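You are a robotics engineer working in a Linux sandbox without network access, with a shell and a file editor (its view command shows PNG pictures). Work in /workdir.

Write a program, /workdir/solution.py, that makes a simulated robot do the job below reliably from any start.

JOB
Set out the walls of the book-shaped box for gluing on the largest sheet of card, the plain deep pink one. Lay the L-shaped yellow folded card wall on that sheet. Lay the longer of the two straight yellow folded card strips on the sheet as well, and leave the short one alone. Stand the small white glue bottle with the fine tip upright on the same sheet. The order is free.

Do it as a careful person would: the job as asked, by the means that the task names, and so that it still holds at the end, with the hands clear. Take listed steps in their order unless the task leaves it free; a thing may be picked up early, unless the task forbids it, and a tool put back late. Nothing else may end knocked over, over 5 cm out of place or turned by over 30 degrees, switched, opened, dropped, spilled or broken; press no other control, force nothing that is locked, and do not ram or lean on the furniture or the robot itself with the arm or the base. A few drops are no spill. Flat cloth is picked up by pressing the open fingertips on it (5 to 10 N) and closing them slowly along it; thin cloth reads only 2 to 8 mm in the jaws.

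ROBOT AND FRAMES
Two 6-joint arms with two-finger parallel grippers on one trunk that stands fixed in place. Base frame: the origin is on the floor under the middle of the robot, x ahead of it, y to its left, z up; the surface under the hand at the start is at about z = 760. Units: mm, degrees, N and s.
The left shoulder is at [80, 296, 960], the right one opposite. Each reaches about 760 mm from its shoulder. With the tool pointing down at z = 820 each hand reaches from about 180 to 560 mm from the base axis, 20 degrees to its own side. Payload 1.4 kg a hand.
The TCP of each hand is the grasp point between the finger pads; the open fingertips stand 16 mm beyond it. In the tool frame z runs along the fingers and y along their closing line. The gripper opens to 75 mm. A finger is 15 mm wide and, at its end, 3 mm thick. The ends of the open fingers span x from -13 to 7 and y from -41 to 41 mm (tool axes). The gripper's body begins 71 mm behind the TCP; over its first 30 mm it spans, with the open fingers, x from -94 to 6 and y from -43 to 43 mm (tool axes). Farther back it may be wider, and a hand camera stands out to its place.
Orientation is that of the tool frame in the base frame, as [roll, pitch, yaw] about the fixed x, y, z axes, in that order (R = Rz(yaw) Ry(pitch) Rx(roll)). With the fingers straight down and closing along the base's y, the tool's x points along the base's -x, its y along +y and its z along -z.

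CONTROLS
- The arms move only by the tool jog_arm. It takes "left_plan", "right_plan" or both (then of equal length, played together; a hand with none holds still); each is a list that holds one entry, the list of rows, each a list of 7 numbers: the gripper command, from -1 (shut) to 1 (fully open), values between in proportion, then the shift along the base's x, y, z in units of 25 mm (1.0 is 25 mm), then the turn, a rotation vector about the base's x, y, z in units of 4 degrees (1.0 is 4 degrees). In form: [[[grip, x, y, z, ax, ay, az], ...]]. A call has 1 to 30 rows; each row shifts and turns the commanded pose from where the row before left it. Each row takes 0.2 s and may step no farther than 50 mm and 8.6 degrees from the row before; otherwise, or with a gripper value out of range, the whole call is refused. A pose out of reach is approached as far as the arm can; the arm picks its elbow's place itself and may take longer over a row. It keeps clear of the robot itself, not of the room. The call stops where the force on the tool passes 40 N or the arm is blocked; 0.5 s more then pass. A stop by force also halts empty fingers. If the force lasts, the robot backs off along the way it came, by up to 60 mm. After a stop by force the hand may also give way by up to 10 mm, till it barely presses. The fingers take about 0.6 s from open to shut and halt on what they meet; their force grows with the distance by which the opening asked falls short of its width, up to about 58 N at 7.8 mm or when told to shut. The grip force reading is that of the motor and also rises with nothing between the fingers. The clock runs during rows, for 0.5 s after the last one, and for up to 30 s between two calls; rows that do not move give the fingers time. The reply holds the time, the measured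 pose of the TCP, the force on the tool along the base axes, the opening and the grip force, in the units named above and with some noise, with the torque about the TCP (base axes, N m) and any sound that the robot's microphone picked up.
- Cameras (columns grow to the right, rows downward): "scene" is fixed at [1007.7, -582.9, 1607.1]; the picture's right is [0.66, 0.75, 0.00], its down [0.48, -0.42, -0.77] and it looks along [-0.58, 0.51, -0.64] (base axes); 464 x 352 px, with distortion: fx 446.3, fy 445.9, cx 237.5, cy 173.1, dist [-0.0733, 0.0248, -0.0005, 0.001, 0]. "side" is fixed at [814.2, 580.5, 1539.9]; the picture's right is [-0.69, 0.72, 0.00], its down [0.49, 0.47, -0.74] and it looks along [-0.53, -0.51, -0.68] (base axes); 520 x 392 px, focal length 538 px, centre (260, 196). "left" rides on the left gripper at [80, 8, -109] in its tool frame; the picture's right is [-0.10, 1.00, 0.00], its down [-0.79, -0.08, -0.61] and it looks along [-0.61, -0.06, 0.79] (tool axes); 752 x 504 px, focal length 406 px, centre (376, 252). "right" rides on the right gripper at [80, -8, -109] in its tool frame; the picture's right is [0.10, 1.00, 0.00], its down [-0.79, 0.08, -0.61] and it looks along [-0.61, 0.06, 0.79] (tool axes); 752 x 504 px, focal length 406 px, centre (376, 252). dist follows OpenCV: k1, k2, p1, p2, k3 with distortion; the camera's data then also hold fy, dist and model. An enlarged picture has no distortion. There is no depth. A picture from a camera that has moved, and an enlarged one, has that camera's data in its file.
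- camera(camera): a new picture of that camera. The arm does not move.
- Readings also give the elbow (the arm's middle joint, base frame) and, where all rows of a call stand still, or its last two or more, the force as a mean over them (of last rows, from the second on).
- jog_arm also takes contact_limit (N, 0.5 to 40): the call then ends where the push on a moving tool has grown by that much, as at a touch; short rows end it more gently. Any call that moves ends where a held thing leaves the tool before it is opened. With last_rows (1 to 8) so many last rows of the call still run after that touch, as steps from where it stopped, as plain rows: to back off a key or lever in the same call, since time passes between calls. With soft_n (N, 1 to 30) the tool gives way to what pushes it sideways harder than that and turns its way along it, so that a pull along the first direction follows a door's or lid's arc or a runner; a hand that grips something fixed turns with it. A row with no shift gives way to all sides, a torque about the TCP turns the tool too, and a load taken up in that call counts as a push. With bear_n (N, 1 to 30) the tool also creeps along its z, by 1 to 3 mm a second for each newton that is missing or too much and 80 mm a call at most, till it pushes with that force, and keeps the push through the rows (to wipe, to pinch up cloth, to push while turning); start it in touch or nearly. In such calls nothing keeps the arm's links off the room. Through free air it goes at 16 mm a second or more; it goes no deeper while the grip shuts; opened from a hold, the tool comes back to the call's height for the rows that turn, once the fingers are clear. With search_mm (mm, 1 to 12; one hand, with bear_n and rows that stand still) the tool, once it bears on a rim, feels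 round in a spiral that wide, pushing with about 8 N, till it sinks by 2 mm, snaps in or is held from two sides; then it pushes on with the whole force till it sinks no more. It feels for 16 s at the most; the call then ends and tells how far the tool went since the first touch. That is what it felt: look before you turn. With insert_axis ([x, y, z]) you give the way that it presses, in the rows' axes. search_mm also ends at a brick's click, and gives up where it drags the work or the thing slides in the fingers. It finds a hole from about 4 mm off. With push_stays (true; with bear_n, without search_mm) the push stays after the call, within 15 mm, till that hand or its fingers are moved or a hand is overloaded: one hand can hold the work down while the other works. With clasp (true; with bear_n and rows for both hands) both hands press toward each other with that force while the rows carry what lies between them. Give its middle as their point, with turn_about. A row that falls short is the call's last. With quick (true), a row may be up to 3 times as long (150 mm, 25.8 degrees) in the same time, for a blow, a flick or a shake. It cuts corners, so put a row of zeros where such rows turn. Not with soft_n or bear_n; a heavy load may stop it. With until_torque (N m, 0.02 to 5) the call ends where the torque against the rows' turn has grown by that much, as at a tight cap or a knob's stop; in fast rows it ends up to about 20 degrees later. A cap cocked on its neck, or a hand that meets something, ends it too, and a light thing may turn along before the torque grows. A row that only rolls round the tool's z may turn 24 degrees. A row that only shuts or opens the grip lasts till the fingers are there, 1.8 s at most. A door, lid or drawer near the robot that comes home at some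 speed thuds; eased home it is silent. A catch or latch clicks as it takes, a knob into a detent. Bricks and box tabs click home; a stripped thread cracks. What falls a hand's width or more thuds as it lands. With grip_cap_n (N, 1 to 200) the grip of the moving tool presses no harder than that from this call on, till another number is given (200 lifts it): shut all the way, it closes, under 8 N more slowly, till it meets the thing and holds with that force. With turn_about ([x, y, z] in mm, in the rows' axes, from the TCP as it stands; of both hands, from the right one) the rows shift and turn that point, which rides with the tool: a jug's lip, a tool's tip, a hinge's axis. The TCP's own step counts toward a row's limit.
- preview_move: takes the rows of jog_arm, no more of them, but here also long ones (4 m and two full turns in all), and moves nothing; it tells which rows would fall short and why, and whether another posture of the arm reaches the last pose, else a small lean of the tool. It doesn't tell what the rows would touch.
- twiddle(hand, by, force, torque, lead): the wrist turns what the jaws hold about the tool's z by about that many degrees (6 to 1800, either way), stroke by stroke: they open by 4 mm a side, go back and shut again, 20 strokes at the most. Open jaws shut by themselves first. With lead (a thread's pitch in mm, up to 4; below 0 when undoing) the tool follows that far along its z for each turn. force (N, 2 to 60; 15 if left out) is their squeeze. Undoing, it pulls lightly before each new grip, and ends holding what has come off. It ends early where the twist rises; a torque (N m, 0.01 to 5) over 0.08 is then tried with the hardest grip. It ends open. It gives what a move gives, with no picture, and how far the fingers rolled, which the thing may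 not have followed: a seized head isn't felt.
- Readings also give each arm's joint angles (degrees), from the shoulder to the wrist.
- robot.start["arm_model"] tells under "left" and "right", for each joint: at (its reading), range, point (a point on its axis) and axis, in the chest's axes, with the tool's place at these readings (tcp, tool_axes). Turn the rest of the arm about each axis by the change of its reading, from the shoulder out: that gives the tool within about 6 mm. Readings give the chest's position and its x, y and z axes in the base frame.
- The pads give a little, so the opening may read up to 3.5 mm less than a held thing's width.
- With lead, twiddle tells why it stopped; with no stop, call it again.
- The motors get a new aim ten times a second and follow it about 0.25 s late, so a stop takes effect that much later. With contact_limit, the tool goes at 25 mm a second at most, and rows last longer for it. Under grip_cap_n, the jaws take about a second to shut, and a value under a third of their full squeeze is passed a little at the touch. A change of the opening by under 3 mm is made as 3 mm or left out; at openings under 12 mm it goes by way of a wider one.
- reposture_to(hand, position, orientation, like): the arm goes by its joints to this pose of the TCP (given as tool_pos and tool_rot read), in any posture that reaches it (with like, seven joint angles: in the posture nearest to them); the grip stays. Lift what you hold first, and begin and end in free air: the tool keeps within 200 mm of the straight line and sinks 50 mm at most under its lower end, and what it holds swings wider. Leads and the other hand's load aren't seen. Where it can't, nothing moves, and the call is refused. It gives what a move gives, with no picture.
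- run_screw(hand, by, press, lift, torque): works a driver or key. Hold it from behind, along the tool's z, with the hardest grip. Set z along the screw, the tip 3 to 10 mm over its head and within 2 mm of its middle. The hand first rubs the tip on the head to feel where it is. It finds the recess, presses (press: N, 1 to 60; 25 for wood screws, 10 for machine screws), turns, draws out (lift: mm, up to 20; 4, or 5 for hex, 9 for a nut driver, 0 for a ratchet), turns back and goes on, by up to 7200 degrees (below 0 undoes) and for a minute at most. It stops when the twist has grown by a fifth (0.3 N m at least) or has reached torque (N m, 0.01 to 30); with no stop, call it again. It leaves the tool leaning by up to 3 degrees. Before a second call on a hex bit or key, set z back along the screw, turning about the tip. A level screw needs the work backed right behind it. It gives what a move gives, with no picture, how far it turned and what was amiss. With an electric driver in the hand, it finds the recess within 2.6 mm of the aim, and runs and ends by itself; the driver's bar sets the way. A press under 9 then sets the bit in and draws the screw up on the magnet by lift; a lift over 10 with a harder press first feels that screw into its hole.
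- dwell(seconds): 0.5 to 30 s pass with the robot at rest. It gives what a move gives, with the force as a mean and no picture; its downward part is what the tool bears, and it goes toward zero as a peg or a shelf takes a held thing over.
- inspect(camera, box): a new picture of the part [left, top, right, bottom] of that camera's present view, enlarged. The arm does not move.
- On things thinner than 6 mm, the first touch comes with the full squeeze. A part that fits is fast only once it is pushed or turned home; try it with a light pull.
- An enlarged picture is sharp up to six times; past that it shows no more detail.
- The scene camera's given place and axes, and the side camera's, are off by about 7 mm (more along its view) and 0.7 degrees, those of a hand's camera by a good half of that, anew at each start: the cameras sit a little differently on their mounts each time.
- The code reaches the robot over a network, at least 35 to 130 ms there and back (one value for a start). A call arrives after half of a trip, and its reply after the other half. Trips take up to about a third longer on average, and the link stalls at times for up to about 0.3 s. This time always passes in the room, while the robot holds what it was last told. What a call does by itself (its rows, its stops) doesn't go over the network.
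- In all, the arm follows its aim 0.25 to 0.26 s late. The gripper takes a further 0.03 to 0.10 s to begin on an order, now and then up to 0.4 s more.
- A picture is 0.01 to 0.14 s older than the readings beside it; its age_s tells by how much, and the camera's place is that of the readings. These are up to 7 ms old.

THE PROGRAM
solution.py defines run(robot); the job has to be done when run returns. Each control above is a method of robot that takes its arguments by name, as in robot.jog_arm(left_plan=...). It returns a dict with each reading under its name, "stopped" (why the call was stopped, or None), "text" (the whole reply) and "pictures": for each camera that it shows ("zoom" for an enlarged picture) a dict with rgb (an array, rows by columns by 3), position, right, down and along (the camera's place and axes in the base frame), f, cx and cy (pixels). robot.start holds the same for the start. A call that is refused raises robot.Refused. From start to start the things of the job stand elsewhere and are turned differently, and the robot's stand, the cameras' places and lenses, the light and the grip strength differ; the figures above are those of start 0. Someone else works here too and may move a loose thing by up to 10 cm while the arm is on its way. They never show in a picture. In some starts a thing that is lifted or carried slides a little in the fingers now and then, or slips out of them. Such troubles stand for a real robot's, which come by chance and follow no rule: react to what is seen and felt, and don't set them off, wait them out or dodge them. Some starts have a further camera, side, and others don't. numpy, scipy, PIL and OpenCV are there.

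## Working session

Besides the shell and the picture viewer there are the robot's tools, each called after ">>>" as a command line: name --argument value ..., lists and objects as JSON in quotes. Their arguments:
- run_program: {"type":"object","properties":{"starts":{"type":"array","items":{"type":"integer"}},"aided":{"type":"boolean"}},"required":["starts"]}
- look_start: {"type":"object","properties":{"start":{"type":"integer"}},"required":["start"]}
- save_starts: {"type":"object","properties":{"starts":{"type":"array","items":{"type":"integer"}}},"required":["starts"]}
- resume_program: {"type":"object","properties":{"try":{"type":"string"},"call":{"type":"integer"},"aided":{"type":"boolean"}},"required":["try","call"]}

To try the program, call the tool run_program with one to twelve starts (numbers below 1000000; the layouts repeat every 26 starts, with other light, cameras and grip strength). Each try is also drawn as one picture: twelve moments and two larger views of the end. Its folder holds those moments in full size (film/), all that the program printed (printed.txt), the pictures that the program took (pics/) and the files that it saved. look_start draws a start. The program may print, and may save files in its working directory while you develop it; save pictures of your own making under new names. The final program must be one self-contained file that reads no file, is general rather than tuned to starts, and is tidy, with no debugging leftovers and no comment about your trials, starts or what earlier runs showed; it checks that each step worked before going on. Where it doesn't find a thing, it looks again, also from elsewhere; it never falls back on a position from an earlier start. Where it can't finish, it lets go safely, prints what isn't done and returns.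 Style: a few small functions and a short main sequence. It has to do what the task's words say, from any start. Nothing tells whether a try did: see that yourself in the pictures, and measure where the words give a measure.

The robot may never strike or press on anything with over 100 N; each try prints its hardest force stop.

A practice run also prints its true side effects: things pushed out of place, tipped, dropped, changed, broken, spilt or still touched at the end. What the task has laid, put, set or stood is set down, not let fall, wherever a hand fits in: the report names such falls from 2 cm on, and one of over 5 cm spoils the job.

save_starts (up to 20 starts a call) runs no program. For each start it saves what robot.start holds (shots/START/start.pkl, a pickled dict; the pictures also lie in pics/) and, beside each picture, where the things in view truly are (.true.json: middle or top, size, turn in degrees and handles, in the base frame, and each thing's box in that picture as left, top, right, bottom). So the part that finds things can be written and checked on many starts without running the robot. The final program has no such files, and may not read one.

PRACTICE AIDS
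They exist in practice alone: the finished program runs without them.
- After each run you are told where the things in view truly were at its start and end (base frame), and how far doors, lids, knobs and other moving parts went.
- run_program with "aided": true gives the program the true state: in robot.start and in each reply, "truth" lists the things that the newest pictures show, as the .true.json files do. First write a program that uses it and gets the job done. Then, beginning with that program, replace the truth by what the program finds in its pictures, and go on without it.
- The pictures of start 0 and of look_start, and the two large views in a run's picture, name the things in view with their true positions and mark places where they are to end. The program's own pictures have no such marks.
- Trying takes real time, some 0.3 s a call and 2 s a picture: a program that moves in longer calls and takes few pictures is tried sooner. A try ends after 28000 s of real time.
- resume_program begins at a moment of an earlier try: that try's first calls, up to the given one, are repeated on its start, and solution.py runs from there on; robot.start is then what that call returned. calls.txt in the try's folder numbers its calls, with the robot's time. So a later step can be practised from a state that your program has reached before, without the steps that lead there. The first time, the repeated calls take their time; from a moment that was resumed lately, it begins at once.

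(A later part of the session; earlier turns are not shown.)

View /tmp/ends014.png

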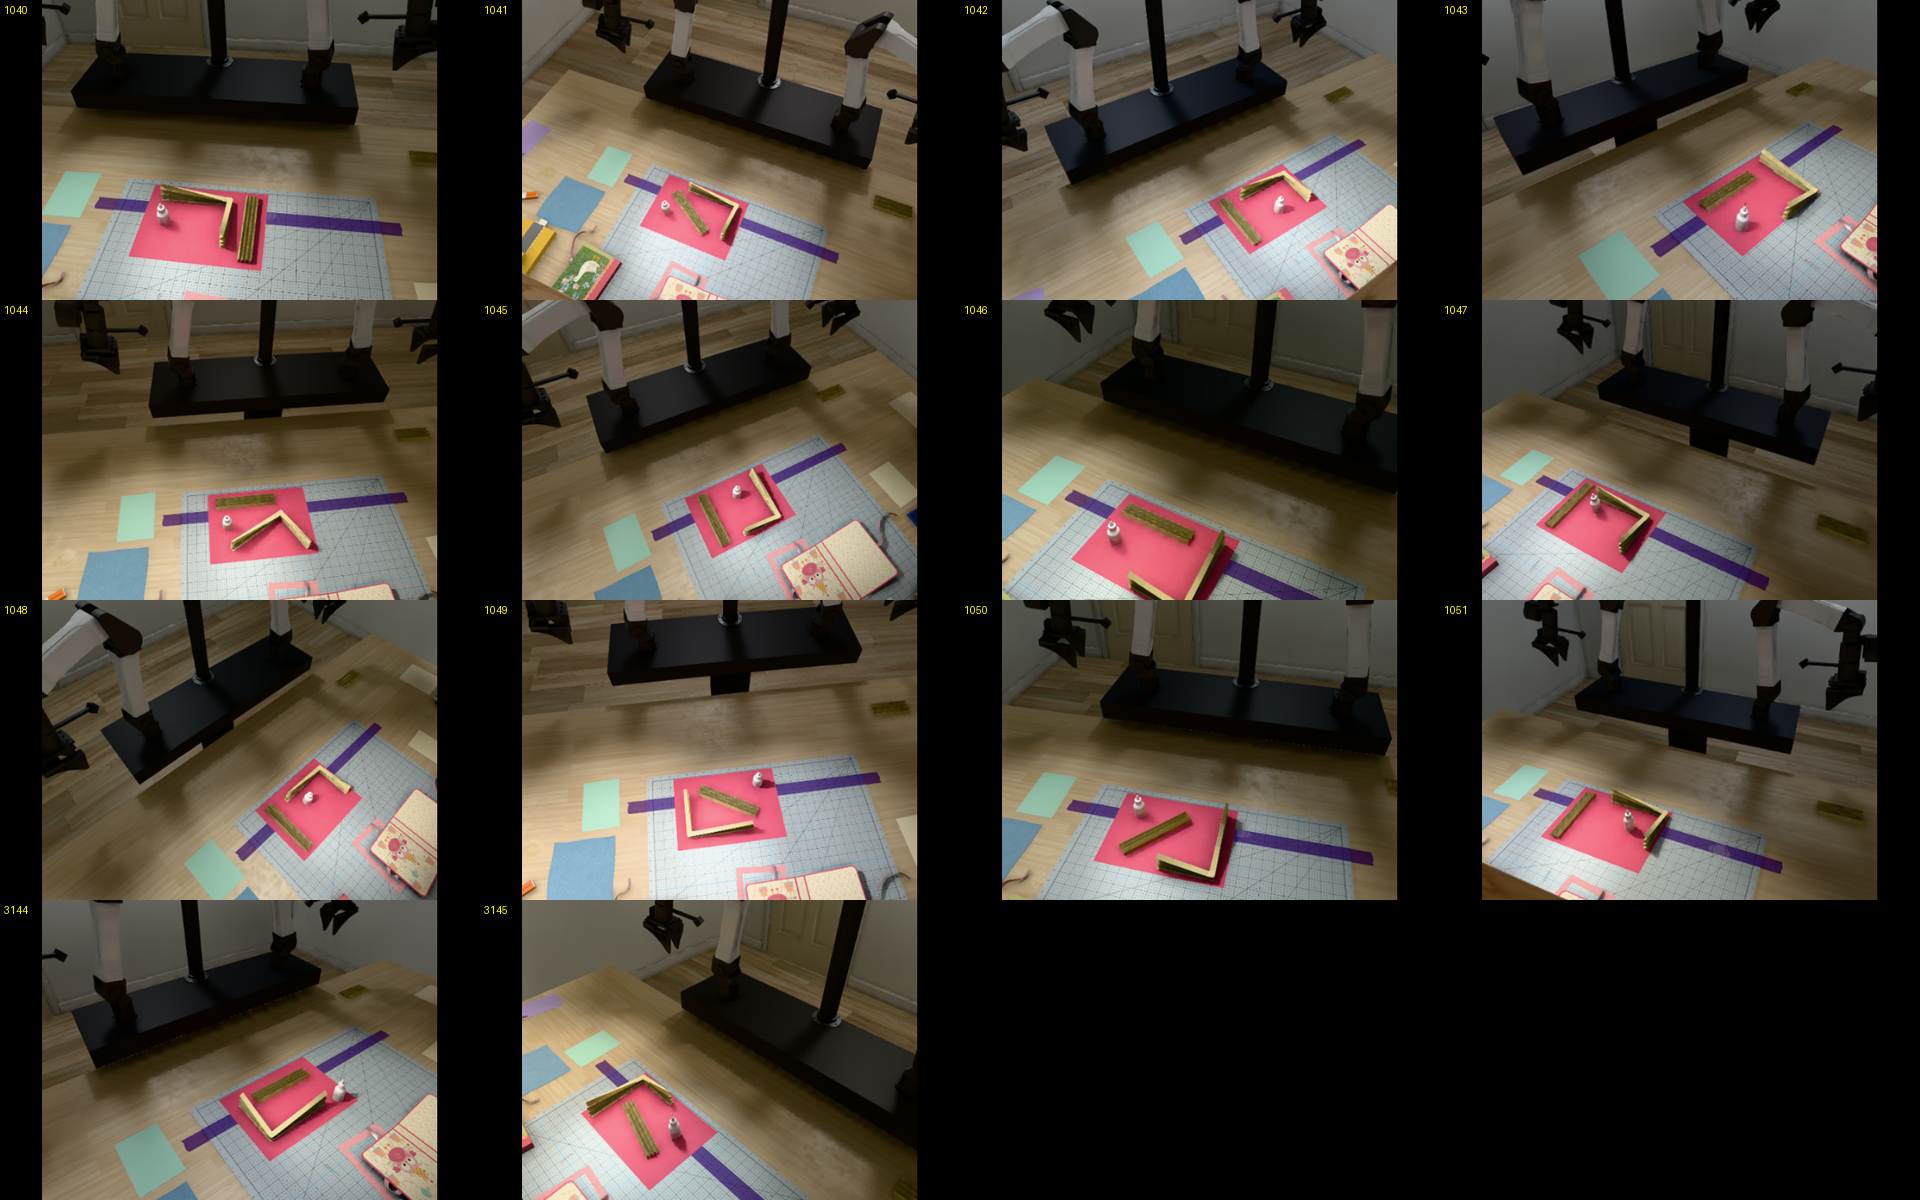

